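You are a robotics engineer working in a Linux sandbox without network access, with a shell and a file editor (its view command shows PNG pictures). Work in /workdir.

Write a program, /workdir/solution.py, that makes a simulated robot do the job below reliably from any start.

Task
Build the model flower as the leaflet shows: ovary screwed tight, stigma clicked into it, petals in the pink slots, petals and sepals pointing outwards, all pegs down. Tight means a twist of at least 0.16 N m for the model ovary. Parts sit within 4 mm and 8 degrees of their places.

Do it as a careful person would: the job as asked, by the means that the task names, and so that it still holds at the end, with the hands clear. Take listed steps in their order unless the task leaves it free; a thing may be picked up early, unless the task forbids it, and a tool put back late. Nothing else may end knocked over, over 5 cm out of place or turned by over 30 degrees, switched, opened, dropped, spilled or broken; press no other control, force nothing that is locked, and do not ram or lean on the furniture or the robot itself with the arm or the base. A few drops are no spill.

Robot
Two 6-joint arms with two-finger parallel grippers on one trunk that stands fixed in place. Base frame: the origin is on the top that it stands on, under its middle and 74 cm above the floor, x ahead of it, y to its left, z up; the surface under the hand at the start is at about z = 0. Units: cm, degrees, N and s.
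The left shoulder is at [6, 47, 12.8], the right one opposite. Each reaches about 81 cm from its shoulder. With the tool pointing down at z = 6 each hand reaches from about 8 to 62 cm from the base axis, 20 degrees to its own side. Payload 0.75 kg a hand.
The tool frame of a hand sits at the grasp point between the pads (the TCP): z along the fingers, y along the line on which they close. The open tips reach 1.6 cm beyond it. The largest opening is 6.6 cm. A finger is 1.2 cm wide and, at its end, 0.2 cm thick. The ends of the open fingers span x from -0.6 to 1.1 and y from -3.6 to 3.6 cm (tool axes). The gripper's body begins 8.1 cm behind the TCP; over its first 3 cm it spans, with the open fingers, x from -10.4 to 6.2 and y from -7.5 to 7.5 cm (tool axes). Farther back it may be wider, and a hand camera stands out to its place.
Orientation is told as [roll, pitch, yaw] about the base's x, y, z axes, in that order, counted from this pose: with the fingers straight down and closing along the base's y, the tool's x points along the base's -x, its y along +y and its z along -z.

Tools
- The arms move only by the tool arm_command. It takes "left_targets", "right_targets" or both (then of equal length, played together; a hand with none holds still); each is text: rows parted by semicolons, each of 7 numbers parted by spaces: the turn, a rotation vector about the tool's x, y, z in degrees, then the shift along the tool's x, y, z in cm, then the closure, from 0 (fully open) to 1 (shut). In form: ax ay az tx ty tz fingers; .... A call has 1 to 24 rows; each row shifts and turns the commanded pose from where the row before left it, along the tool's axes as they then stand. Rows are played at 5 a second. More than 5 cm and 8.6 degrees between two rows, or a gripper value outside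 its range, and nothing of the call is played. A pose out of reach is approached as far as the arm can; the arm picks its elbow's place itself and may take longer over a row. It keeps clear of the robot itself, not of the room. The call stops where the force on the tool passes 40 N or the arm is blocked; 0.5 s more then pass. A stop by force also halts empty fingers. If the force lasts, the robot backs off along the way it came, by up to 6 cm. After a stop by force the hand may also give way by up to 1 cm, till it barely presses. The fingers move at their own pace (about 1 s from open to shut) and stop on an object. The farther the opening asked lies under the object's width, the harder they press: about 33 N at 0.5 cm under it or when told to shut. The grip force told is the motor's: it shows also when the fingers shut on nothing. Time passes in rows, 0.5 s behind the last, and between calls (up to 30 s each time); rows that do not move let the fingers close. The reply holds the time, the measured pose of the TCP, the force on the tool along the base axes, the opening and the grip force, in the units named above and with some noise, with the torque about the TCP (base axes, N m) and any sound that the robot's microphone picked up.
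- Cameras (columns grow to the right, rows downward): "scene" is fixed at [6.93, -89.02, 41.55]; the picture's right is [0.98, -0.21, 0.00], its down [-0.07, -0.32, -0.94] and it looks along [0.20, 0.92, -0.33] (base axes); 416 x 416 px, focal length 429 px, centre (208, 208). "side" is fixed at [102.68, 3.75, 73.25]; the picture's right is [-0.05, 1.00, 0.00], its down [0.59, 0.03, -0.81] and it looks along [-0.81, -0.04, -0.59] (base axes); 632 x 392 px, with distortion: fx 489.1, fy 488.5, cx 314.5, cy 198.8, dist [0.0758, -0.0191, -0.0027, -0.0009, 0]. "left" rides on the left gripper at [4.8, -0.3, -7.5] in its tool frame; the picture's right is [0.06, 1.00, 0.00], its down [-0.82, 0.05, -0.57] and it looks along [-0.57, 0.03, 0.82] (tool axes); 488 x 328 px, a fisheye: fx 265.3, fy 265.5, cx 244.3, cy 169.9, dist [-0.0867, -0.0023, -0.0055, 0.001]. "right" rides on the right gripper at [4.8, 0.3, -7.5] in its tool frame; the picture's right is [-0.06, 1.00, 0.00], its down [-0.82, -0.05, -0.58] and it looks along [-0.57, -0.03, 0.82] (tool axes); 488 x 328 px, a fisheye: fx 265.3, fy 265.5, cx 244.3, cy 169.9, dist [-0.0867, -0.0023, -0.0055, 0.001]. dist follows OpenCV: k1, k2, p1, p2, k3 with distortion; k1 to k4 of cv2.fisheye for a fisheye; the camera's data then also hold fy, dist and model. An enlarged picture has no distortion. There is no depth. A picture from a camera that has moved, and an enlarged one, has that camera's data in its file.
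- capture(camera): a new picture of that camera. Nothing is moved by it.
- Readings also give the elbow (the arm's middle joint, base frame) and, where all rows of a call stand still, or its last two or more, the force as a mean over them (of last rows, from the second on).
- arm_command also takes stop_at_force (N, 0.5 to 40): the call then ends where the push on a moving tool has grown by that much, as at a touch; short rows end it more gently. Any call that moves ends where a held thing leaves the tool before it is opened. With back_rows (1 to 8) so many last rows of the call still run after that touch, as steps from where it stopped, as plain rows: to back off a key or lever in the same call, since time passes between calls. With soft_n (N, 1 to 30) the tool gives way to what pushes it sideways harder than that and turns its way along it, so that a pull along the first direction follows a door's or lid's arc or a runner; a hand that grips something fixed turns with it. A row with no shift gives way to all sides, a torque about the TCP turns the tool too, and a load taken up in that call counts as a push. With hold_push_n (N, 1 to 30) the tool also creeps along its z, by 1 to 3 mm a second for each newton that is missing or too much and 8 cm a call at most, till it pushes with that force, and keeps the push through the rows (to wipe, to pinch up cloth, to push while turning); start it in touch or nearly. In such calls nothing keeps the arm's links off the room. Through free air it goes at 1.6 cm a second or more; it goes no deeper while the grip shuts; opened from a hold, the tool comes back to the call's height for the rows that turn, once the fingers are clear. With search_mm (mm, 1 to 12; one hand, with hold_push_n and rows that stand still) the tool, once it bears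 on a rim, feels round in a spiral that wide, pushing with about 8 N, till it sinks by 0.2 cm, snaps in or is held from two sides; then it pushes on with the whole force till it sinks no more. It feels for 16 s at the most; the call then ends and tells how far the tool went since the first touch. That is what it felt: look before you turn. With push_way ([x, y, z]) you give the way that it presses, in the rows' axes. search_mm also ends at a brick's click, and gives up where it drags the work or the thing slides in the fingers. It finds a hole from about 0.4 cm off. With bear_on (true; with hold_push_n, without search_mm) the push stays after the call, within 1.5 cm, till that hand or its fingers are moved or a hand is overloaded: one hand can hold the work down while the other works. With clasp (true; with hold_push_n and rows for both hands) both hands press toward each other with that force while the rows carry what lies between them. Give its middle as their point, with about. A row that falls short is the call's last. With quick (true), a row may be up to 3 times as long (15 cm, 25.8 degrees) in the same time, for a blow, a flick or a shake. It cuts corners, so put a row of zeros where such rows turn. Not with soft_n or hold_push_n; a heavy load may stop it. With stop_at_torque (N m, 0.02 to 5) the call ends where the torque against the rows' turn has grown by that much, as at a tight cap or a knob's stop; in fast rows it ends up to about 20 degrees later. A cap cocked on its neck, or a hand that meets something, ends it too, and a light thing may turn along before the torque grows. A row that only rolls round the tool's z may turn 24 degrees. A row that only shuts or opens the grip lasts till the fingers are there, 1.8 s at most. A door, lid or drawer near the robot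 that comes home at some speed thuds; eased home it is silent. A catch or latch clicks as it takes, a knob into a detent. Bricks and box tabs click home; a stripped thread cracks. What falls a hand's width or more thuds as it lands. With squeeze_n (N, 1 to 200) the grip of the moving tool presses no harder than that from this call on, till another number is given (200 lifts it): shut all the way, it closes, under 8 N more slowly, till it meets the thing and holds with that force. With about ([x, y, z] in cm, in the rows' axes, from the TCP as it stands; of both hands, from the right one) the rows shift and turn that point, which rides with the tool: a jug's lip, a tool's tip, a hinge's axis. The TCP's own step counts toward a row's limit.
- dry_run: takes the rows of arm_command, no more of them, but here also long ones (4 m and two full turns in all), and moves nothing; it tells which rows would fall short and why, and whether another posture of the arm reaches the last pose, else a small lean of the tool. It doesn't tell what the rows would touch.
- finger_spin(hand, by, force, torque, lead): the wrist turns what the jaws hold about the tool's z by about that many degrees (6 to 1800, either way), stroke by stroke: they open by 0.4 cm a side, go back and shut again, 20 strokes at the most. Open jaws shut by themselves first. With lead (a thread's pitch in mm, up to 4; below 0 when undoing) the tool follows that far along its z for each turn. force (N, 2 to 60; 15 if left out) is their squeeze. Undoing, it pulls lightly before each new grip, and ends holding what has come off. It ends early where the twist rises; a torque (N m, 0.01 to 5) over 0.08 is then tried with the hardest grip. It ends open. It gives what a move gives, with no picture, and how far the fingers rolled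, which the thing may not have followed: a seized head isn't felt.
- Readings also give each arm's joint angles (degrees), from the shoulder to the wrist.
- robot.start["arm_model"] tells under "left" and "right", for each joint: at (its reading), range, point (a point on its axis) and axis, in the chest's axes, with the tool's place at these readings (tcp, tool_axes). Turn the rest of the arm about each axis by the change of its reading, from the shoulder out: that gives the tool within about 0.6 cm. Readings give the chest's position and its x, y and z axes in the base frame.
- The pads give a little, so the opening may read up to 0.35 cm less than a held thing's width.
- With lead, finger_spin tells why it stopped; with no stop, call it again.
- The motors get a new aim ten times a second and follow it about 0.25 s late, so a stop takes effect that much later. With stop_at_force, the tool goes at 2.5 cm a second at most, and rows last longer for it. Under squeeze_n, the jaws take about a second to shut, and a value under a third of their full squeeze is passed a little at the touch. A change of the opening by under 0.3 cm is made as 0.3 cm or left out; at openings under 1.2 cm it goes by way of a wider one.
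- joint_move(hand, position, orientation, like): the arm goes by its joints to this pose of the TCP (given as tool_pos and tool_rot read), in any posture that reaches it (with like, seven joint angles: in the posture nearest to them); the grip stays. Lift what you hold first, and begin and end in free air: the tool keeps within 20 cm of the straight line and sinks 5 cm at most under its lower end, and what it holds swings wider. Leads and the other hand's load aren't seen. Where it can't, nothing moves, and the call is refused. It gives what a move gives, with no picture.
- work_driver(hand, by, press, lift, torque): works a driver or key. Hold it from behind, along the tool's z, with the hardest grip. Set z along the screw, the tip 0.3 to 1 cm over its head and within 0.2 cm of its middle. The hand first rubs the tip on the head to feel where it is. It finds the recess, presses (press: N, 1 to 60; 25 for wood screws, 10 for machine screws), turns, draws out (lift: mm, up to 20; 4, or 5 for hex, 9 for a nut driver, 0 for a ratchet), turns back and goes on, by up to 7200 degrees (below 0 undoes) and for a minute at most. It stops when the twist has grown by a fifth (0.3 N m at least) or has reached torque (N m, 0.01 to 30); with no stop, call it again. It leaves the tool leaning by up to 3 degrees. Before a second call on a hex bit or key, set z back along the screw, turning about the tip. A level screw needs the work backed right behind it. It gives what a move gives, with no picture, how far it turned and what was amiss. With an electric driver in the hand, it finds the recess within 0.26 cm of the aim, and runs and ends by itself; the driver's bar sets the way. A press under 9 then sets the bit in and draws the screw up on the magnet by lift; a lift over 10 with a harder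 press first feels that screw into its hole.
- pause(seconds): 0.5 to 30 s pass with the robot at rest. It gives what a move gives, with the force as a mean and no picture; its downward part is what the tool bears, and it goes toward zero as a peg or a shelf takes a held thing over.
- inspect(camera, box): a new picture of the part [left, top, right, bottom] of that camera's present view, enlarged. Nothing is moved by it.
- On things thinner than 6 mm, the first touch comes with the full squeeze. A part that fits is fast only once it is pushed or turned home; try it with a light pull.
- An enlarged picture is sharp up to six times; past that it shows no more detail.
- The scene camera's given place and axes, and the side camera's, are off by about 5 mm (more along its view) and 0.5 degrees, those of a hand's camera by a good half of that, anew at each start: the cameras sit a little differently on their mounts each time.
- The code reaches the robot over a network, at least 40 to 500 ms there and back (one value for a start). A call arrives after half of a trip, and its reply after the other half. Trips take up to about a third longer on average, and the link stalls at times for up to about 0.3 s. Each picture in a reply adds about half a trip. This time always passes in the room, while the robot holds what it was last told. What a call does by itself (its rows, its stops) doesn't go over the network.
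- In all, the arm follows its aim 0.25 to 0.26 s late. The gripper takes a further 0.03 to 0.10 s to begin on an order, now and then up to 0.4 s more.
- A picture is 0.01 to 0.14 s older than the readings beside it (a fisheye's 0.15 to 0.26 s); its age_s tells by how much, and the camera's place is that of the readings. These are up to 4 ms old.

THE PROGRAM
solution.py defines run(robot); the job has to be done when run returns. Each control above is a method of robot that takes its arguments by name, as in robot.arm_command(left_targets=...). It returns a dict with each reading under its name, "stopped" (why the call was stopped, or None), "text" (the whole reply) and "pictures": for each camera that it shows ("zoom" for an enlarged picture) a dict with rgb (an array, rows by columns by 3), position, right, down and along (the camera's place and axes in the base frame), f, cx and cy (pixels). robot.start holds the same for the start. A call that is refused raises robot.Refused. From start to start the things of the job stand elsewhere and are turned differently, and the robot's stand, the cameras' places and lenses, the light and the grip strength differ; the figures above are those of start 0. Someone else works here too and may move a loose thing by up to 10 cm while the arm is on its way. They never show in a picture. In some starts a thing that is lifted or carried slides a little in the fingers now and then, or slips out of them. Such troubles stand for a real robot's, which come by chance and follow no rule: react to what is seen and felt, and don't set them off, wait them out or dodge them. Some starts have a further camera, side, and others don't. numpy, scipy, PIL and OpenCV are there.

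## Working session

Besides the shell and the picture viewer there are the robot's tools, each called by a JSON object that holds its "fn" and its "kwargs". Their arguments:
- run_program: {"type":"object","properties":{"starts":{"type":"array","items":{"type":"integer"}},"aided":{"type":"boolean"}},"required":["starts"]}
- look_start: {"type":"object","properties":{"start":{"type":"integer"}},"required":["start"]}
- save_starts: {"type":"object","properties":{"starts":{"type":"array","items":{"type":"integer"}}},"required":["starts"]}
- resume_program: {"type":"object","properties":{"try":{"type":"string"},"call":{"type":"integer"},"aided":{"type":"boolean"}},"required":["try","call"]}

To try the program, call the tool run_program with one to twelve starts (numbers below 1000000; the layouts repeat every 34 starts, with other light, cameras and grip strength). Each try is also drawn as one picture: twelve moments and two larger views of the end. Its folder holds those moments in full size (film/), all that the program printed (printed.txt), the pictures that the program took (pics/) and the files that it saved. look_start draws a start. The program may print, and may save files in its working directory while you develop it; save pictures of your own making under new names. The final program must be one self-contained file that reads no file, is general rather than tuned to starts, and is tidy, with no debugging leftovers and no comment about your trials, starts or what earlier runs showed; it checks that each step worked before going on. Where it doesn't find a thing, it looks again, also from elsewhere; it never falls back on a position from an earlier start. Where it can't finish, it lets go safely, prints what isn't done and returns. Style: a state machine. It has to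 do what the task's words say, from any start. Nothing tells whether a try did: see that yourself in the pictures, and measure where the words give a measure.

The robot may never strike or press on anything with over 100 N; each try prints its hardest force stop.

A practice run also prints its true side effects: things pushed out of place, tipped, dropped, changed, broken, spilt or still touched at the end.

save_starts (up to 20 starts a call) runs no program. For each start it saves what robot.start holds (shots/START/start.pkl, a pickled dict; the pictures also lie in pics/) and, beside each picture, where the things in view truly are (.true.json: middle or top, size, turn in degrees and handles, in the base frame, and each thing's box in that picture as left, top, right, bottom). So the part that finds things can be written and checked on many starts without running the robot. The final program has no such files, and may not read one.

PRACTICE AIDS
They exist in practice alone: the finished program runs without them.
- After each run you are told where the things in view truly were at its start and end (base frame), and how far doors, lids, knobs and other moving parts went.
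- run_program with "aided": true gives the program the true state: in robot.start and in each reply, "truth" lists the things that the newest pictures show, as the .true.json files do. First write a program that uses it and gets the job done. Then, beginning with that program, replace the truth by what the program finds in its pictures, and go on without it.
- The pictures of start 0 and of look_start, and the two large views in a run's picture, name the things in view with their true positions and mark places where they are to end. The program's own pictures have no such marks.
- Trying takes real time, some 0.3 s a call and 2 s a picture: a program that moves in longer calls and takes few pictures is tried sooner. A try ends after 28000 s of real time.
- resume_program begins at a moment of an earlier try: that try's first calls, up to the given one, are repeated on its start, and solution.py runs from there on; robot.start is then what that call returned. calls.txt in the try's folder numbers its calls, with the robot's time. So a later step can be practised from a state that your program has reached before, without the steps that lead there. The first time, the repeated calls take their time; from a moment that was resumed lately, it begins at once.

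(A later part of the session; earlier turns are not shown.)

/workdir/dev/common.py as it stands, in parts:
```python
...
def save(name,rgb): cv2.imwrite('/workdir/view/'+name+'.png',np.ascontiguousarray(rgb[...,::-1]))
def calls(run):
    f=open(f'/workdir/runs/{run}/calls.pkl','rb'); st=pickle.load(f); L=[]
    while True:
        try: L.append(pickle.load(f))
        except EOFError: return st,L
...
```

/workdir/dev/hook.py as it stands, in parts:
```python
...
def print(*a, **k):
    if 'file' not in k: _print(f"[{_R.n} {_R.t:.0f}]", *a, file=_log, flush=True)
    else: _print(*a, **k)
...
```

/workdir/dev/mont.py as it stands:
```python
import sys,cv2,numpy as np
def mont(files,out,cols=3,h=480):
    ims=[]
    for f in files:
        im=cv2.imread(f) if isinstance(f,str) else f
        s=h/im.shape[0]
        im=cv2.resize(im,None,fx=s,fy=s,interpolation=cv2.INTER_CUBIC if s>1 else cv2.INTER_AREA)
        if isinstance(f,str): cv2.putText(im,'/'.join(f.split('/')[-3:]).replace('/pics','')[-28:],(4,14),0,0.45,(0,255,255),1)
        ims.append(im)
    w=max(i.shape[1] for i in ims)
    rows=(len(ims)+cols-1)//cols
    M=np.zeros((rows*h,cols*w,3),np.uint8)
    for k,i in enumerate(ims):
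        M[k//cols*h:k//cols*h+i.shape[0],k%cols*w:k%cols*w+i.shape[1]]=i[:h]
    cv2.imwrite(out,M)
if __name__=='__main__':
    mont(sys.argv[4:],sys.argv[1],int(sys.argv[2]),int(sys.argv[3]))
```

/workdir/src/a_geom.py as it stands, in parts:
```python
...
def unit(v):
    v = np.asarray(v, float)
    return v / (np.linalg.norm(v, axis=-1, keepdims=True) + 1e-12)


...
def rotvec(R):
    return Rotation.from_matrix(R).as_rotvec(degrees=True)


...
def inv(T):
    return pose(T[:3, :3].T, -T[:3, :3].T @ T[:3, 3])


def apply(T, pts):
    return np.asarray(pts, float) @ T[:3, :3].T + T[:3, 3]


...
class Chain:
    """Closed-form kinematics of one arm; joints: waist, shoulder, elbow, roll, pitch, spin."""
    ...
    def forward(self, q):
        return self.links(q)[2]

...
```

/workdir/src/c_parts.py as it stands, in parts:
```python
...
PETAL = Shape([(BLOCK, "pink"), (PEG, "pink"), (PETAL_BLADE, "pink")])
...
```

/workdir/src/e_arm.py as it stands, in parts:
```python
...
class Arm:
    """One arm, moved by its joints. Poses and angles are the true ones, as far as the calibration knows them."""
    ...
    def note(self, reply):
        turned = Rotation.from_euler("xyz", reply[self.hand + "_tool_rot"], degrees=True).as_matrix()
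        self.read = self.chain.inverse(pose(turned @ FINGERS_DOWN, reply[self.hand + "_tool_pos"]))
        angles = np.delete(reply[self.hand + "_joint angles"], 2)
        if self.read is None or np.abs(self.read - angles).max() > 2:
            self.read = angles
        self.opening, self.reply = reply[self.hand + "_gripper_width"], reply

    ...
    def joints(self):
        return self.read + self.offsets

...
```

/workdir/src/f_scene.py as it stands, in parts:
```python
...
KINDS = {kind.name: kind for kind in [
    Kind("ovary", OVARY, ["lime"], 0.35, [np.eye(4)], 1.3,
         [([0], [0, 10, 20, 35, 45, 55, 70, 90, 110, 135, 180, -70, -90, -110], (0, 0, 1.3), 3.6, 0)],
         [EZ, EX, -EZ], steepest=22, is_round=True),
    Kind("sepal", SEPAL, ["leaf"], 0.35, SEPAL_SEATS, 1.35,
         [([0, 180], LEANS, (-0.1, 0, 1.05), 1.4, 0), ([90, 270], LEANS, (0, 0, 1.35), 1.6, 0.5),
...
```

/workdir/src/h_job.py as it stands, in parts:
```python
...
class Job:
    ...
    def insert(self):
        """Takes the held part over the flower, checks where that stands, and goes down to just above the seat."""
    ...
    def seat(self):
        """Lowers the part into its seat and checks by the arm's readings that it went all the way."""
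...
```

```bash
cd /workdir; cat runs/017_start10/log.txt | grep -v "trim [01] True" | cut -c1-150
```

```text
[0 0] SEAT
[1 127] ovary seated [ 0.05 -0.    0.41]
[1 127] SCREW
[3 129]     sight_stand pic 1 q 0.94 seen 0.80 n1 [ 0.02  0.   -0.01 -0.    0.03 -0.09]
[3 129] fitted ovary [0.43 0.39]
[3 129]     sight_fitted pic 1 q 0.95 seen 1.00 n1 [ 0.01 -0.04  0.43 -0.01  0.39  1.12]
[7 144] SCREW
[9 146]     sight_stand pic 2 q 0.93 seen 0.86 n1 [-0.01  0.01  0.02 -0.11  0.33 -0.08]
[9 146] fitted ovary [0.3 0.6]
[9 146]     sight_fitted pic 2 q 0.96 seen 1.00 n1 [-0.03 -0.04  0.3   0.02  0.6   0.52]
[13 162] SCREW
[15 163]     sight_stand pic 3 q 0.92 seen 0.87 n1 [ 0.01  0.02 -0.01  0.02 -0.02 -0.01]
[15 163] fitted ovary [0.24 0.7 ]
[15 163]     sight_fitted pic 3 q 1.00 seen 1.00 n1 [-0.03 -0.04  0.23  0.64  0.28  0.18]
[18 178] SCREW
[20 179]     sight_stand pic 4 q 0.94 seen 0.87 n1 [-0.01  0.    0.01 -0.02  0.08  0.11]
[20 179] fitted ovary [0.1  0.43]
[20 179]     sight_fitted pic 4 q 1.00 seen 1.00 n1 [-0.02 -0.03  0.09  0.18  0.39  0.2 ]
[24 190] STOPPED stopped in row 6 (left hand): the torque grew by the amount asked; the commanded pose is now the measured one
[24 190] TIGHTEN
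[26 192]     sight_stand pic 5 q 0.95 seen 0.81 n1 [ 0.02  0.01 -0.01  0.16  0.2  -0.02]
[26 192] fitted ovary [0.07 0.68]
[26 192]     sight_fitted pic 5 q 0.92 seen 1.00 n1 [-0.03  0.01  0.06  0.59  0.33 -0.56]
[30 198] torque 0.23989629945945687
[31 199] torque 0.2398397696473846
[32 200] torque 0.2997741471907302
[33 201] torque 0.19999109083199454
[34 202] torque 0.31985922599173894
[35 203] torque 0.33978667923080014
[36 204] torque 0.3401436301254
[38 206] VERIFY
[39 206]     sight_stand pic 6 q 0.94 seen 0.88 n1 [-0.04 -0.04  0.01  0.01 -0.05 -0.03]
[39 206] fitted ovary [0.11 0.97]
[39 206]     sight_fitted pic 6 q 0.95 seen 1.00 n1 [-0.02 -0.    0.1   0.54 -0.8  -1.18]
[39 206] CHOOSE
[39 206] FETCH sepal [ 29.9 -21.4   2. ] [-0.1  0.   1. ] right 0/0 0.01 
[42 212]     sight_part pic 7 q 1.00 seen 1.00 n1 [-0.08 -0.11  0.06 -2.31 -0.39  0.19]
[46 218]     opening 1.29
[46 218] CARRY
[47 218]     sight_held pic 8 q 1.00 seen 0.58 n1 [ 0.04 -0.01 -0.03 -0.28 -0.24  0.01]
[47 218] INSERT
[49 221]     sight_stand pic 9 q 0.98 seen 0.75 n1 [-0.07  0.01 -0.05  0.2  -0.03  0.09]
[49 221] ALIGN
[51 223]     sight_held pic 10 q 0.93 seen 0.52 n1 [ 0.01  0.    0.   -0.12 -0.13  0.  ]
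[51 223]     sight_stand pic 10 q 0.98 seen 0.45 n1 [-0.    0.01  0.01 -0.05 -0.1   0.01]
[52 224] SEAT
[53 226] sepal seated [-0.07 -0.04  0.09]
[55 229] VERIFY
[56 229]     sight_stand pic 11 q 0.98 seen 0.75 n1 [-0.01  0.    0.02  0.34 -0.18 -0.01]
[56 229] fitted sepal [0.06 2.81]
[56 229]     sight_fitted pic 11 q 0.83 seen 0.82 n1 [-0.06  0.02  0.15 -0.23  2.8  -0.  ]
[56 229] CHOOSE
[56 229] FETCH sepal [ 29.2 -26.5   1.9] [-0.1  0.   1. ] right 0/0 0.01 
[58 233]     sight_part pic 12 q 0.97 seen 1.00 n1 [-0.05 -0.05  0.03 -1.28 -1.72  0.14]
[62 239]     opening 1.29
[62 239] CARRY
[63 239]     sight_held pic 13 q 0.93 seen 0.59 n1 [ 0.01 -0.01 -0.06 -1.08 -2.39 -0.02]
[63 239] INSERT
[65 242]     sight_stand pic 14 q 0.98 seen 0.74 n1 [ 0.03 -0.04 -0.01 -0.23 -0.25  0.02]
[65 242] ALIGN
[67 244]     sight_held pic 15 q 0.90 seen 0.52 n1 [ 0.02  0.01 -0.02  0.23 -0.23  0.08]
[67 244]     sight_stand pic 15 q 0.97 seen 0.47 n1 [-0.05  0.02 -0.02 -0.06 -0.14 -0.02]
[67 244] SEAT
[68 246] sepal seated [-0.13 -0.03  0.32]
[70 249] VERIFY
[71 249]     sight_stand pic 16 q 0.98 seen 0.73 n1 [ 0.02 -0.05  0.01  0.08  0.08  0.01]
[71 249] fitted sepal [0.07 3.05]
[71 249]     sight_fitted pic 16 q 0.90 seen 0.81 n1 [ 0.    0.01  0.07  0.34  3.03 -0.13]
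[71 249] CHOOSE
[71 249] FETCH sepal [ 28.2 -36.4   1.9] [-0.1 -0.   1. ] right -180/0 0.01 
[73 253]     sight_part pic 17 q 1.00 seen 0.90 n1 [-0.08 -0.06 -0.    0.77 -2.22 -0.78]
[77 259]     opening 1.29
[77 259] CARRY
[78 259]     sight_held pic 18 q 0.94 seen 0.80 n1 [-0.06 -0.01  0.06  0.55  4.25 -0.16]
[78 259] INSERT
[80 265]     sight_stand pic 19 q 0.90 seen 0.41 n1 [ 0.09 -0.    0.1   0.56  0.16  0.14]
[80 265] ALIGN
[82 267]     sight_held pic 20 q 0.93 seen 0.91 n1 [-0.   -0.   -0.03 -0.05 -0.05  0.01]
[82 267]     sight_stand pic 20 q 0.75 seen 0.31 n1 [-0.02  0.01  0.    0.15  0.06  0.03]
[83 268] SEAT
[84 270] sepal seated [-0.05  0.01 -0.01]
[86 272] VERIFY
[87 272]     sight_stand pic 21 q 0.84 seen 0.44 n1 [ 0.02 -0.    0.03  0.    0.04 -0.21]
[87 272] fitted sepal [0.11 2.56]
[87 272]     sight_fitted pic 21 q 0.99 seen 1.00 n1 [ 0.01 -0.02  0.01 -0.48  2.52  0.05]
[87 272] CHOOSE
[87 272] FETCH sepal [ 18.5 -32.5   0.9] [-0.4 -0.   0.9] right 0/10 0.18 
[89 276]     sight_part pic 22 q 0.97 seen 1.00 n1 [ 0.01 -0.04 -0.17  0.2  -1.36  0.14]
[93 282]     opening 1.29
[93 282] CARRY
[94 282]     sight_held pic 23 q 1.00 seen 0.59 n1 [-0.04 -0.01 -0.08 -0.95 -0.07 -0.13]
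[94 282] INSERT
[96 286]     sight_stand pic 24 q 0.99 seen 0.56 n1 [-0.05 -0.07 -0.18 -0.23 -0.38  0.16]
[96 286] ALIGN
[98 288]     sight_held pic 25 q 0.85 seen 0.52 n1 [ 0.02 -0.   -0.02  0.04 -0.27  0.01]
[98 288]     sight_stand pic 25 q 0.91 seen 0.41 n1 [-0.04  0.02  0.02 -0.18 -0.16 -0.04]
[100 290]     trim 2 True [ 0.12  0.19  0.14  0.38 -0.25 -0.24] -> [ 0.02 -0.07  0.03 -0.27  0.02 -0.27]
[100 290] SEAT
[101 292] sepal seated [0.35 0.08 1.42]
[102 295] ALIGN
[104 296]     sight_held pic 26 q 0.90 seen 0.55 n1 [ 0.01 -0.   -0.01  0.11  0.21  0.08]
[104 296]     sight_stand pic 26 q 0.96 seen 0.40 n1 [-0.   -0.01  0.    0.02 -0.04 -0.02]
[108 299]     trim 4 True [ 0.1   0.09 -0.37  0.26 -0.15  0.04] -> [-0.06 -0.05  0.04  0.62 -0.13  0.08]
[108 299] SEAT
[109 301] sepal seated [0.21 0.   1.44]
[110 304] ALIGN
[112 305]     sight_held pic 27 q 0.90 seen 0.55 n1 [-0.   -0.    0.    0.05  0.04  0.02]
[112 305]     sight_stand pic 27 q 0.91 seen 0.35 n1 [-0.01 -0.   -0.06  0.01 -0.11 -0.  ]
[114 307]     trim 2 True [ 0.09 -0.25 -0.4  -0.13 -0.3   0.07] -> [ 0.02  0.03 -0.19  0.77 -0.15  0.11]
[114 307] SEAT
[115 308] sepal seated [ 0.08 -0.    1.39]
[116 311] ALIGN
[118 312]     sight_held pic 28 q 0.83 seen 0.57 n1 [ 0.01  0.   -0.01  0.17  0.    0.01]
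[118 312]     sight_stand pic 28 q 0.91 seen 0.40 n1 [-0.    0.    0.06 -0.05  0.04 -0.07]
[122 316]     trim 4 True [ 0.08  0.18 -0.11  0.37  0.22 -0.04] -> [ 0.07 -0.   -0.05  0.32  0.13 -0.26]
[122 316] SEAT
[123 318] sepal seated [-0.1   0.03  0.2 ]
[125 321] VERIFY
[126 321]     sight_stand pic 29 q 0.99 seen 0.68 n1 [0.06 0.   0.06 0.09 0.35 0.05]
[126 321] fitted sepal [0.05 2.85]
[126 321]     sight_fitted pic 29 q 0.86 seen 0.86 n1 [-0.05  0.01  0.09 -0.67  2.77  0.16]
[126 321] CHOOSE
[126 321] FETCH sepal [ 27.8 -41.3   3.3] [-0.1  0.  -1. ] right 90/120 13.69 RELAY
[128 325]     sight_part pic 30 q 1.00 seen 0.82 n2 [  -0.08    0.07    2.18 -179.64    0.26    4.88]
[128 325]     opening 4.19
[128 325] CHOOSE
[128 325] FETCH sepal [ 27.5 -41.4   2. ] [-0.1  0.   1. ] right 0/0 0.0 
[130 329]     sight_part pic 31 q 1.00 seen 0.96 n1 [-0.04 -0.    0.01 -0.15 -0.03  0.42]
[134 335]     opening 1.29
[134 335] CARRY
[135 335]     sight_held pic 32 q 0.89 seen 0.57 n1 [ 0.01 -0.01 -0.07 -0.22 -0.15 -0.52]
[135 335] INSERT
[137 340]     sight_stand pic 33 q 0.98 seen 0.70 n1 [ 0.04  0.12 -0.03  0.25  0.21  0.01]
[137 340] ALIGN
[139 342]     sight_held pic 34 q 0.93 seen 0.51 n1 [ 0.    0.01  0.06  0.01 -0.78  0.08]
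[139 342]     sight_stand pic 34 q 0.96 seen 0.41 n1 [-0.02 -0.03 -0.   -0.12  0.1  -0.  ]
[141 344]     trim 2 True [ 0.26  0.02 -0.4   0.38 -0.94 -0.07] -> [ 0.04 -0.01 -0.04  0.27 -0.44 -0.08]
[141 344] SEAT
[142 346] sepal seated [-0.02  0.06  0.07]
[144 348] VERIFY
[145 348]     sight_stand pic 35 q 0.98 seen 0.70 n1 [-0.   -0.01  0.02  0.07 -0.09 -0.05]
[145 348] fitted sepal [0.04 2.38]
[145 348]     sight_fitted pic 35 q 0.84 seen 0.82 n1 [-0.02 -0.    0.06 -0.22  2.37  0.01]
[145 348] CHOOSE
[145 348] FETCH petal [46.1 38.5  1.4] [-0.3  0.   1. ] left 0/10 0.07 
[148 355]     sight_part pic 36 q 0.96 seen 1.00 n1 [-0.08  0.01  0.02  0.11  0.39  0.08]
[154 363]     opening 0.93
[154 363] CARRY
[155 363]     sight_held pic 37 q 0.57 seen 0.31 n1 [-0.02 -0.08  0.14 -0.1   0.01 -0.33]
[155 363] INSERT
[157 366]     sight_stand pic 38 q 0.99 seen 0.56 n1 [ 0.03 -0.01 -0.06 -0.45  0.19 -0.01]
[157 366] ALIGN
[159 368]     sight_held pic 39 q 0.59 seen 0.32 n1 [ 0.   -0.01  0.02  0.05 -0.39 -0.03]
[159 368]     sight_stand pic 39 q 0.96 seen 0.31 n1 [ 0.    0.09  0.01 -0.07  0.08  0.  ]
[159 368] SEAT
[160 371] petal seated [-0.05  0.02  0.3 ]
[162 374] VERIFY
[163 374]     sight_stand pic 40 q 0.93 seen 0.69 n1 [-0.   -0.06 -0.    0.14 -0.01 -0.07]
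[163 374] fitted petal [0.04 3.91]
[163 374]     sight_fitted pic 40 q 0.95 seen 0.50 n1 [-0.03 -0.05  0.18 -2.95  2.51  0.52]
[163 374] CHOOSE
[163 374] FETCH petal [30.7 35.7  2.8] [-0. -0.  1.] left 0/0 0.0 
[165 377]     sight_part pic 41 q 0.99 seen 0.97 n1 [-0.12  0.06  0.05  0.17  0.54  0.32]
[170 383]     trim 3 True [-0.17  0.03 -0.06 -0.05 -0.07  0.1 ] -> [-0.12 -0.   -0.02 -0.16 -0.16  0.11]
[172 386]     opening 0.93
[172 386] CARRY
[173 386]     sight_held pic 42 q 0.48 seen 0.27 n1 [ 0.    0.02  0.2  -0.53 -1.14  0.56]
[173 386] INSERT
[175 390]     sight_stand pic 43 q 0.97 seen 0.64 n1 [-0.02 -0.02 -0.01  0.13 -0.05  0.07]
[175 390] ALIGN
[177 392]     sight_held pic 44 q 0.54 seen 0.28 n1 [ 0.03  0.01  0.03 -0.13 -0.05  0.14]
[177 392]     sight_stand pic 44 q 1.00 seen 0.37 n1 [ 0.04 -0.01  0.01  0.06  0.01  0.04]
[178 394] SEAT
[179 396] petal seated [-0.07 -0.12  0.15]
[181 399] VERIFY
[182 399]     sight_stand pic 45 q 0.96 seen 0.63 n1 [ 0.02  0.04 -0.01 -0.05 -0.08 -0.03]
[182 399] fitted petal [0.13 3.48]
[182 399]     sight_fitted pic 45 q 0.82 seen 0.50 n1 [-0.15  0.04  0.3   1.75  3.    0.26]
[182 399] CHOOSE
[182 399] FETCH petal [29.1 18.6  2.8] [-0. -0.  1.] left -180/0 0.0 
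[184 402]     sight_part pic 46 q 1.00 seen 0.61 n1 [-0.2   0.04  0.06  0.15  1.    0.33]
[188 408]     opening 0.93
[188 408] CARRY
[189 408]     sight_held pic 47 q 0.21 seen 0.56 n1 [ 0.2   0.02  0.14 -0.17 -9.95 -0.41]
[189 408] INSERT
[191 411]     sight_stand pic 48 q 0.89 seen 0.26 n1 [ 0.03 -0.06  0.1   0.12 -0.05 -0.07]
[191 411] ALIGN
[193 413]     sight_held pic 49 q 0.08 seen 0.46 n1 [ 0.01 -0.01  0.03 -0.02 -0.05 -0.08]
[193 413]     sight_stand pic 49 q 0.61 seen 0.13 n1 [ 0.02  0.05 -0.    0.01  0.01  0.06]
[193 413] SEAT
[194 416] petal seated [-0.06  0.19  0.05]
[196 419] VERIFY
[197 419]     sight_stand pic 50 q 0.71 seen 0.26 n1 [-0.05 -0.02  0.03 -0.02  0.14  0.13]
[197 419] fitted petal [0.19 3.8 ]
[197 419]     sight_fitted pic 50 q 0.98 seen 0.66 n1 [ 0.01  0.03  0.08 -0.13  3.79 -0.07]
[197 419] CHOOSE
[197 419] FETCH petal [29.9 27.2  2.8] [-0.1 -0.   1. ] left -180/0 0.0 
[199 422]     sight_part pic 51 q 1.00 seen 0.71 n1 [-0.27  0.13  0.04  0.58  0.36  0.47]
[203 428]     opening 0.93
[203 428] CARRY
[204 428]     sight_held pic 52 q 0.11 seen 0.53 n1 [ 0.3  -0.01  0.12 -0.06 -5.72 -0.89]
[204 428] INSERT
[206 434]     sight_stand pic 53 q 0.88 seen 0.17 n1 [-0.02  0.02 -0.05 -0.09  0.11  0.05]
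[206 434] ALIGN
[208 436]     sight_held pic 54 q 0.06 seen 0.46 n1 [ 0.08  0.01  0.05  0.06 -0.42 -0.01]
[208 436]     sight_stand pic 54 q 0.72 seen 0.10 n1 [ 0.02  0.02  0.01  0.02 -0.02  0.02]
[209 437] SEAT
[210 439] petal seated [-0.08 -0.1   0.04]
[212 442] VERIFY
[213 442]     sight_stand pic 55 q 0.75 seen 0.26 n1 [-0.02  0.01 -0.02 -0.1   0.07  0.  ]
[213 442] fitted petal [0.15 4.  ]
[213 442]     sight_fitted pic 55 q 0.99 seen 0.63 n1 [ 0.02 -0.04  0.17 -0.01  3.99 -0.16]
[213 442] CHOOSE
[213 442] FETCH petal [40.8 26.1  2.8] [-0.1 -0.   1. ] left 0/0 0.0 
[215 446]     sight_part pic 56 q 0.99 seen 0.97 n1 [-0.3   0.12  0.07  0.5  -0.18  0.78]
[220 452]     opening 0.93
[220 452] CARRY
[221 452]     sight_held pic 57 q 0.59 seen 0.29 n1 [-0.05 -0.01  0.17  0.36 -0.64 -0.1 ]
[221 452] INSERT
[223 455]     sight_stand pic 58 q 0.93 seen 0.47 n1 [-0.02 -0.04 -0.08 -0.26 -0.04 -0.27]
[223 455] ALIGN
[225 457]     sight_held pic 59 q 0.37 seen 0.29 n1 [ 0.03  0.01  0.   -0.09 -0.26 -0.12]
[225 457]     sight_stand pic 59 q 0.85 seen 0.27 n1 [ 0.    0.05 -0.03  0.09 -0.06  0.18]
[231 462]     trim 6 True [-0.02  0.28 -0.56  0.23  0.27  0.4 ] -> [-0.02 -0.02 -0.3  -0.58  0.11 -0.1 ]
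[231 462] SEAT
[232 464] petal seated [-0.    0.03  0.54]
[233 467] ALIGN
[235 468]     sight_held pic 60 q 0.48 seen 0.29 n1 [ 0.   -0.01  0.02  0.08 -0.17  0.08]
[235 468]     sight_stand pic 60 q 0.93 seen 0.25 n1 [-0.01  0.01  0.03  0.1  -0.03 -0.09]
[240 472]     trim 5 True [-0.04 -0.07 -0.19  0.12  0.03  0.  ] -> [-0.03 -0.02  0.11  0.02 -0.24 -0.19]
[240 472] SEAT
[241 474] petal seated [-0.01 -0.11  0.02]
[243 478] VERIFY
[244 478]     sight_stand pic 61 q 0.89 seen 0.44 n1 [ 0.01 -0.04  0.   -0.23  0.19 -0.02]
[244 478] fitted petal [0.06 2.6 ]
[244 478]     sight_fitted pic 61 q 0.85 seen 0.55 n1 [ 0.03 -0.08  0.04 -2.49  0.75 -0.  ]
[244 478] CHOOSE
[244 478] FETCH stigma [ 37.8 -32.4   3.7] [-0.  0.  1.] right 0/10 0.08 
[247 483]     sight_part pic 62 q 0.99 seen 1.00 n1 [-0.25 -0.04 -0.19 -0.01 -0.07 -1.55]
[252 490]     opening 1.64
[252 490] CARRY
[253 490]     sight_held pic 63 q 0.95 seen 0.84 n1 [ 0.02  0.   -0.11  2.13 -0.8  -0.41]
[253 490] INSERT
[255 493]     sight_stand pic 64 q 0.93 seen 0.46 n1 [ 0.04 -0.05  0.05 -0.07  0.02  0.  ]
[255 493] ALIGN
[257 495]     sight_held pic 65 q 0.86 seen 0.84 n1 [ 0.01 -0.   -0.01  0.06 -0.14 -0.1 ]
[257 495]     sight_stand pic 65 q 0.90 seen 0.39 n1 [-0.02  0.01  0.02  0.12  0.06  0.07]
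[262 499]     trim 5 True [-0.19  0.21 -0.33 -0.12  0.38  0.3 ] -> [ 0.02  0.06 -0.02 -0.33 -0.12 -0.1 ]
[262 499] SEAT
[263 501] stigma seated [ 0.09 -0.    0.29]
[263 501] END
```

```bash
cd /workdir; R=runs/017_start10; python3 dev/mont.py view/m.png 4 420 $R/o037_held.jpg $R/o039_held.jpg $R/o042_held.jpg $R/o047_held.jpg $R/o049_held.jpg $R/o052_held.jpg $R/o059_held.jpg $R/o061_fitted.jpg; ls -la --time-style=full-iso $R/solution.py $R/log.txt $R/o001_stand.jpg
```

```text
-rw-r--r-- 1 agent agent  17148 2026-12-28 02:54:21.707282244 +0000 runs/017_start10/log.txt
-rw-r--r-- 1 agent agent  58494 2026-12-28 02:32:49.161269203 +0000 runs/017_start10/o001_stand.jpg
-rw-r--r-- 1 agent agent 104444 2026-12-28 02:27:00.544008013 +0000 runs/017_start10/solution.py
```

View /workdir/view/m.png

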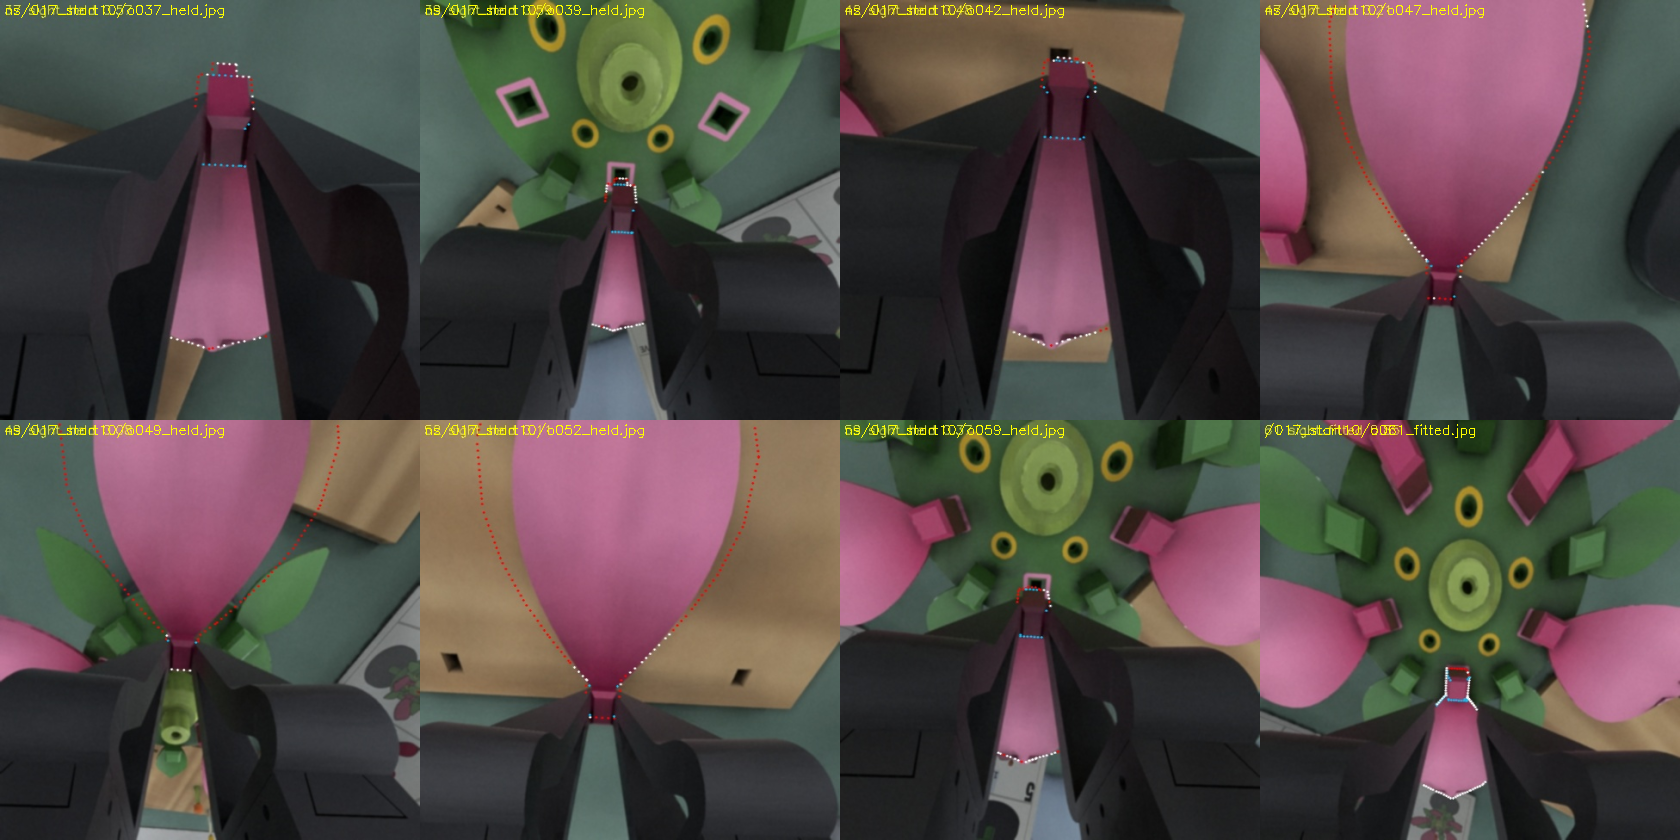

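View /workdir/runs/017_start10/film.png

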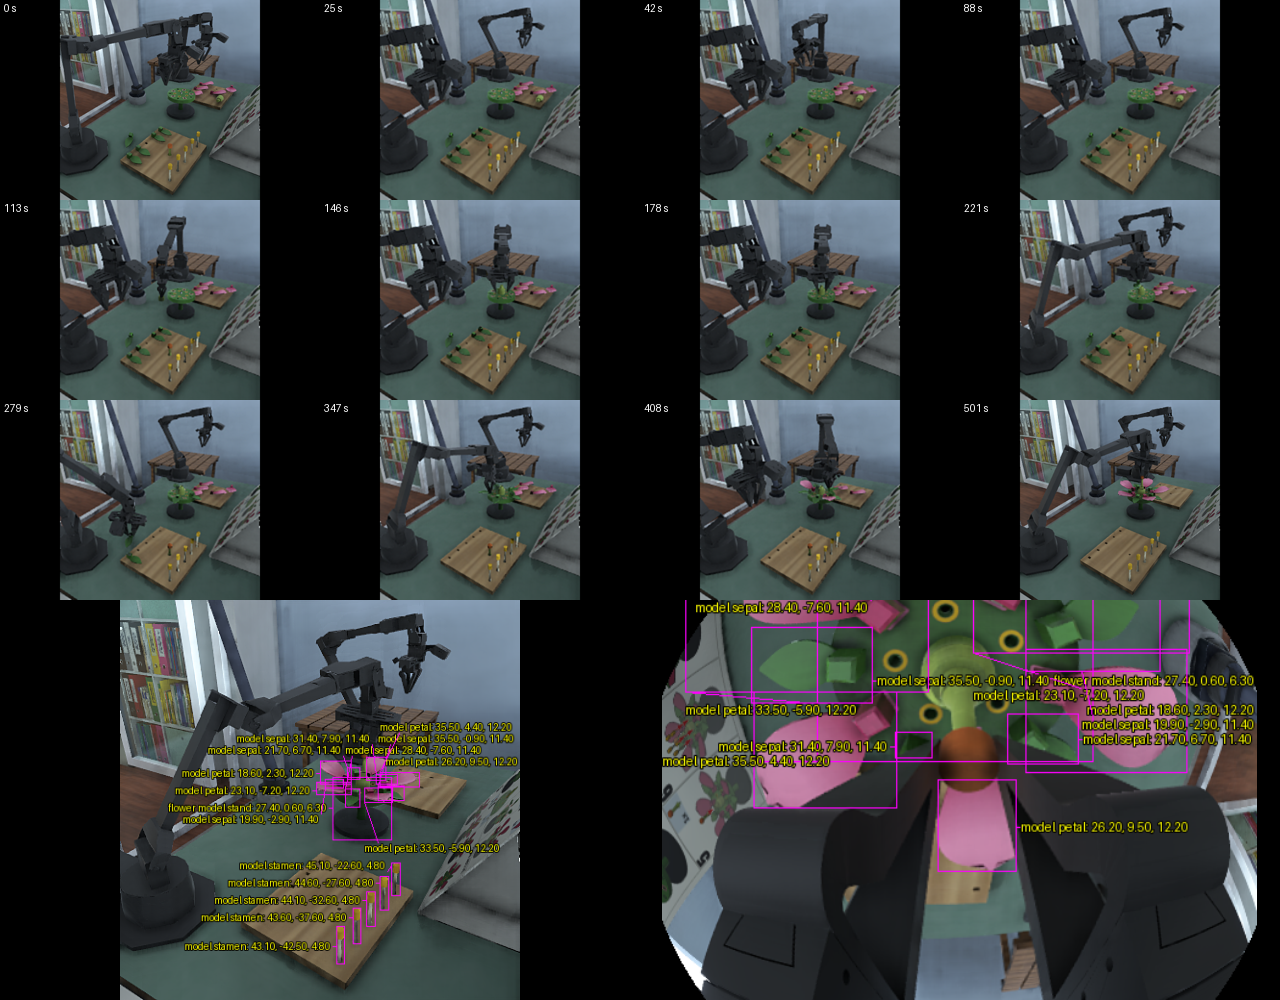

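```bash
cd /workdir; python3 - <<'EOF'
import sys; sys.path.insert(0,'dev')
from common import *
st,L=calls('017_start10')
P=[list(o['pictures'].values())[0] for n,kw,o in L if n in('inspect','capture')]
ims=[]
for k,(x0,y0,x1,y1) in [(36,(0,0,1,1)),(41,(0,0,1,1)),(46,(0,0,1,1)),(61,(0,0,1,.6)),(59,(0,0,1,.6)),(37,(.25,0.05,.8,.55))]:
    im=P[k-1]['rgb']; h,w=im.shape[:2]; im=im[int(y0*h):int(y1*h),int(x0*w):int(x1*w)]
    im=np.clip((im/255.)**0.7*255,0,255).astype(np.uint8)
    s=560/max(im.shape[:2]); im=cv2.resize(im,None,fx=s,fy=s,interpolation=cv2.INTER_CUBIC); c=np.zeros((560,560,3),np.uint8); c[:im.shape[0],:im.shape[1]]=im; ims.append(c); print(k,h,w,P[k-1]['f'])
save('m',np.vstack([np.hstack(ims[:3]),np.hstack(ims[3:])]))
EOF
cat dev/fit_petal.py | head -60; cat dev/fit.py | head -70
```

```text
36 488 488 532.2
41 488 488 517.0
46 488 488 444.1
61 488 488 237.7
59 488 488 241.9
37 488 488 435.9
from fit import *
XS=[0.6,1.5,2.5,3.5,4.5,5.4,6.3,7.0,7.6,8.0]
def lofts(t):
    bx,by,bh,cz,cx,thick,L=t[:7]; z,w,r=t[7:].reshape(3,-1)
    return [(square_rings([(0,bx,by),(bh-cz,bx,by),(bh,bx-cx,by-cx)]),'pink'),
            (blade_rings(np.column_stack([XS+[L],z,w,r]),thick),'pink')]
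th=[.8,.7,2.,.2,.2,.3,8.5]+[.35,.6,.9,1.2,1.55,1.9,2.3,2.65,2.95,3.2,3.4]+[.6,1.4,2.1,2.7,3.05,3.1,2.7,2.1,1.3,.6,.1]+[.03,.15,.35,.6,.75,.75,.6,.35,.15,.05,0]
sig=[.05]*6+[.2]+[.8]*11+[.4]*11+[.3]*11
def extra(t):
    z,w,r=t[7:].reshape(3,-1); return np.concatenate([np.diff(np.diff(z)/np.diff(XS+[t[6]]),2)/.03,(r-w**2*(r[4]/w[4]**2))/.05])
make=maker(lofts); S=make(np.array(th)); c=np.array([3.85,0,1.2])
R1=rot_y(4)
objs=[[pose(R1,np.array([27.5,19.9,2.8])-R1@c),loadviews('007_start2','petal')]]
th,sd=fit(make,th,sig,objs,[40,40,30,20,14,11,11,11,10,8,6,5,4,3,3,3,2,2],extra=extra)
print(th[:7],sd[:7],th[7:].reshape(3,-1),sep='\n'); S=make(th); print(S.vertices.min(0),S.vertices.max(0))
for T,vs in objs:
    print(T); print(np.array([v.corr for v in vs]))
mont([draw(v,S,T) for T,vs in objs for v in vs],'view/a.png',4,480)
# generic multi-view shape fitter
from common import *
from cal2 import truecam
CAST={'right':(0.05,-0.08),'left':(0.01,-0.02)}
def loadviews(run,tag,skip=(),tcam=truecam,cast=CAST):
    st,log=pickle.load(open(f'/workdir/runs/{run}/log.pkl','rb'))
    out=[]
    for i,l in enumerate(log):
        if l[0]=='pic' and l[2]==tag and i not in skip:
            v=View(l[4],tcam(l[1],l[4]),cast[l[1]]); v.rgb=l[4]['rgb']; v.i=i; v.place0=v.place.copy(); v.corr=np.zeros(6); out.append(v)
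    return out
def draw(v,shape,T,scale=1,creases=True,reach=4,floor=None):
    im=cv2.resize(v.rgb,None,fx=scale,fy=scale,interpolation=cv2.INTER_CUBIC)[...,::-1].copy()
    o=Outline(v,shape,T,400,creases,floor)
    if len(o.spots):
        d,c=find_edges(v,o.spots,o.normals,o.tints,reach,o.outer)
        for s,cc in zip(o.spots,c):
            cv2.circle(im,tuple(np.round(((s+.5)*scale-.5)*4).astype(int).tolist()),3,(255,255,255) if cc>.3 else (0,0,255),-1,cv2.LINE_AA,2)
    cv2.putText(im,str(getattr(v,'i','')),(4,16),0,0.55,(0,255,255),1)
    return im
def fit(make,th,sig,objs,reaches,camsig=(.05,.12),free=True,creases=True,floor=None,posesig=(3,20),extra=None):
    """objs: list of [pose, views]"""
    th=np.array(th,float); th0=th.copy(); sig=np.array(sig,float); n=len(th)
    views=[v for T,vs in objs for v in vs]; N=n+6*len(objs)+6*len(views)
    for reach in reaches:
        S=make(th); dV=[]
        for k in range(n):
            t=th.copy(); t[k]+=1e-3; dV.append((make(t,True)-S.vertices)/1e-3)
        dV=np.array(dV)
        H=np.zeros((N,N)); g=np.zeros(N); vi=0; stats=[]
        for oi,(T,vs) in enumerate(objs):
            for v in vs:
                o=Outline(v,S,T,400,creases and reach<7,floor)
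                a0=n+6*oi; b0=n+6*len(objs)+6*vi; vi+=1
                cs=np.repeat(camsig,3)*(1 if reach<12 else .3)
                H[b0:b0+6,b0:b0+6]+=np.diag(1/cs**2); g[b0:b0+6]-=v.corr/cs**2
                if len(o.spots)<5: continue
                d,c=find_edges(v,o.spots,o.normals,o.tints,reach,o.outer)
                Jp=edge_jacobian(v,T,o.points,o.normals)
                a,b=S.edges[o.edge].T
                J=np.zeros((len(d),N)); J[:,a0:a0+6]=Jp
                J[:,:n]=np.einsum('kpi,pi->pk',dV[:,a]*(1-o.part)[:,None]+dV[:,b]*o.part[:,None],Jp[:,:3])
                J[:,b0:b0+6]=-edge_jacobian(v,v.place,apply(inv(v.place)@T,o.points),o.normals)
                s=max(.6,reach/3); w=c/(1+(d/s)**2)/s**2*0.3
                H+=J.T@(J*w[:,None]); g+=J.T@(w*d); stats.append((np.sqrt((w*d*d).sum()/max(w.sum(),1e-9)),c.mean()))
            H[a0:a0+6,a0:a0+6]+=np.diag(1/np.repeat(posesig,3)**2)
        sg=sig if (free and reach<12) else sig*1e-3
        H[:n,:n]+=np.diag(1/sg**2); g[:n]-=(th-th0)/sg**2 if (free and reach<12) else 0
        if extra and reach<12:
            r=extra(th); Je=np.array([(extra(th+1e-4*e)-r)/1e-4 for e in np.eye(n)]).T
            H[:n,:n]+=Je.T@Je; g[:n]-=Je.T@r
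        x=np.linalg.solve(H,g); th+=x[:n]
        for oi,ob in enumerate(objs): ob[0]=ob[0]@twist(x[n+6*oi:n+6*oi+6])
        for vi,v in enumerate(views):
            v.corr+=x[n+6*len(objs)+6*vi:][:6]; v.place=v.place0@twist(v.corr)
    print('rms/clear',np.array(stats).T)
    return th,np.sqrt(np.diag(np.linalg.inv(H)))[:n]
def verts(lofts):
    out=[]
    for r,_ in lofts:
        r=np.asarray(r,float); out+=[*r.reshape(-1,3),r[0].mean(0),r[-1].mean(0)]
    return np.array(out)
def maker(f): return lambda t,only=False: verts(f(t)) if only else Shape(f(t))
```

View /workdir/view/m.png

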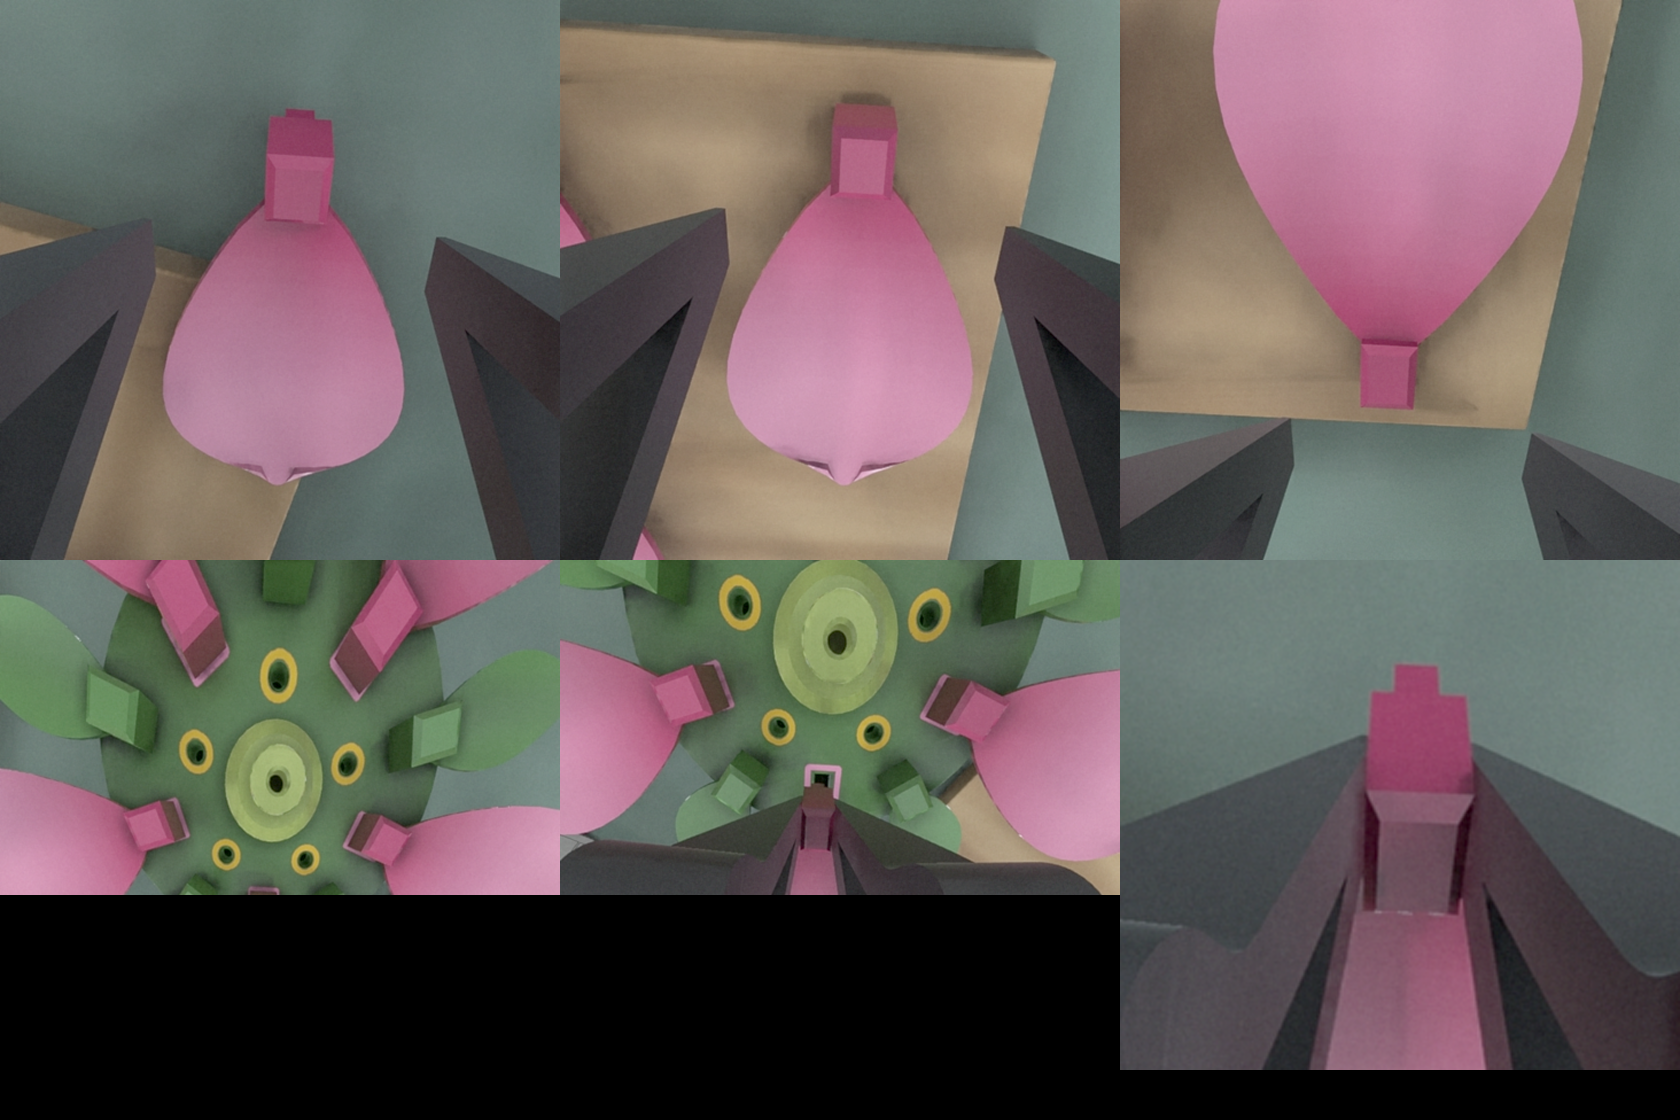

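```bash
cd /workdir; R=runs/017_start10; python3 - <<'EOF'
import cv2,numpy as np
R='runs/017_start10/'
def crop(f,box):
    im=cv2.imread(R+f); x0,y0,x1,y1=box; return cv2.resize(im[y0:y1,x0:x1],(520,520),interpolation=cv2.INTER_CUBIC)
cv2.imwrite('view/m.png',np.vstack([np.hstack([crop('o036_part.jpg',(180,70,340,230)),crop('o041_part.jpg',(180,60,340,220)),crop('o046_part.jpg',(160,240,320,400))]),np.hstack([crop('o037_held.jpg',(180,50,340,210)),crop('o008_held.jpg',(130,40,360,270)),crop('o007_part.jpg',(130,40,360,270))])]))
EOF
```

```text
(no output)
```

View /workdir/view/m.png

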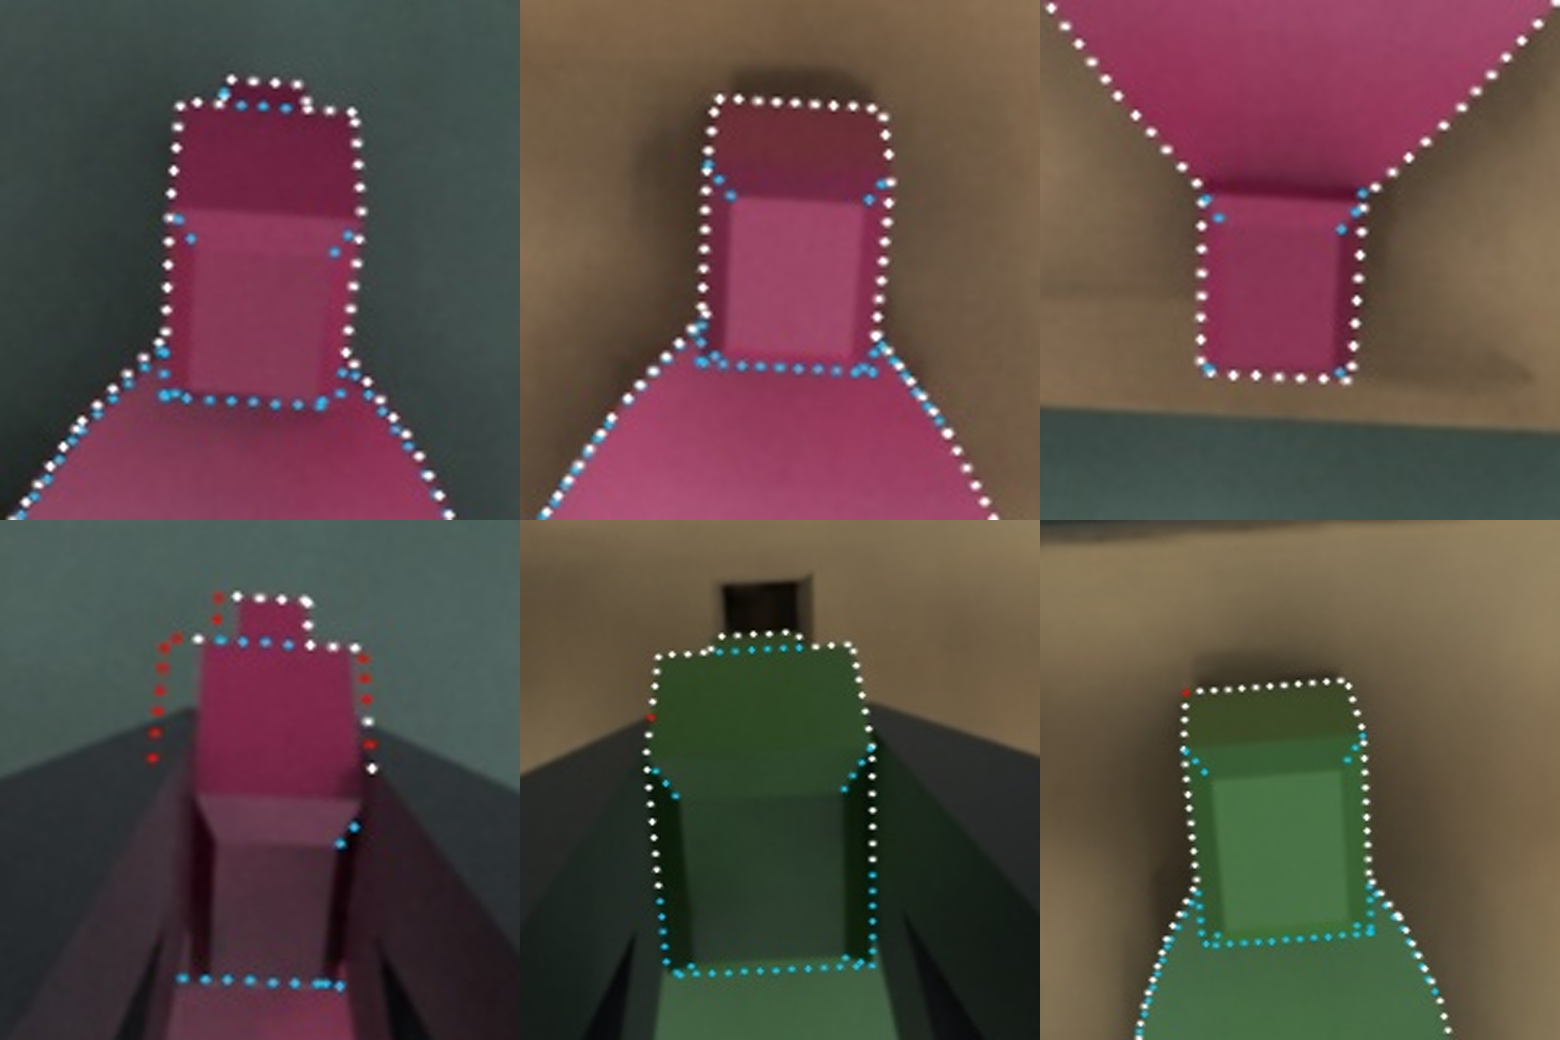

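```bash
cd /workdir
cat > dev/st.py <<'EOF'
from common import *
def states(run):
    f=open(f'/workdir/runs/{run}/states.pkl','rb'); S=[]
    while True:
        try: S.append(pickle.load(f))
        except EOFError: return S
EOF
python3 - <<'EOF'
import sys; sys.path.insert(0,'dev')
from st import *
np.set_printoptions(precision=2)
S=states('017_start10'); st,L=calls('017_start10')
for i,(n,d) in enumerate(S):
    if n=='seat':
        h=d['arm']; a=d['arms'][h]; c=Chain.__new__(Chain); c.__dict__.update(a['chain'])
        A=Arm.__new__(Arm); A.__dict__.update(a); A.chain=c; A.hand=h
        q0=A.joints.copy(); A.note(L[d['n']][2]); q1=A.joints
        kind=KINDS[d['plan'][0][0]]; seat=d['scene'][0]@kind.seats[d['plan'][4]]
        f=lambda q: apply(inv(seat)@c.forward(q)@d['held'],kind.foot)-kind.foot
        qs=q0.copy(); qs[1]=q1[1]
        rad=unit((seat[:3,3]-c.shoulder)*[1,1,0])@seat[:3,:3]
        print(d['n'],kind.name,h[0],'hover',f(q0),'end',f(q1),'dq',q1-q0,'lag',a['aim']-a['read'],'rad',rad[:2],'tilt',rotvec((inv(seat)@c.forward(q0)@d['held'])[:3,:3])[:2],'el %.0f'%q0[2])
EOF
```

```text
Traceback (most recent call last):
  File "<stdin>", line 14, in <module>
  File "<stdin>", line 11, in <lambda>
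KeyError: 'held'
```

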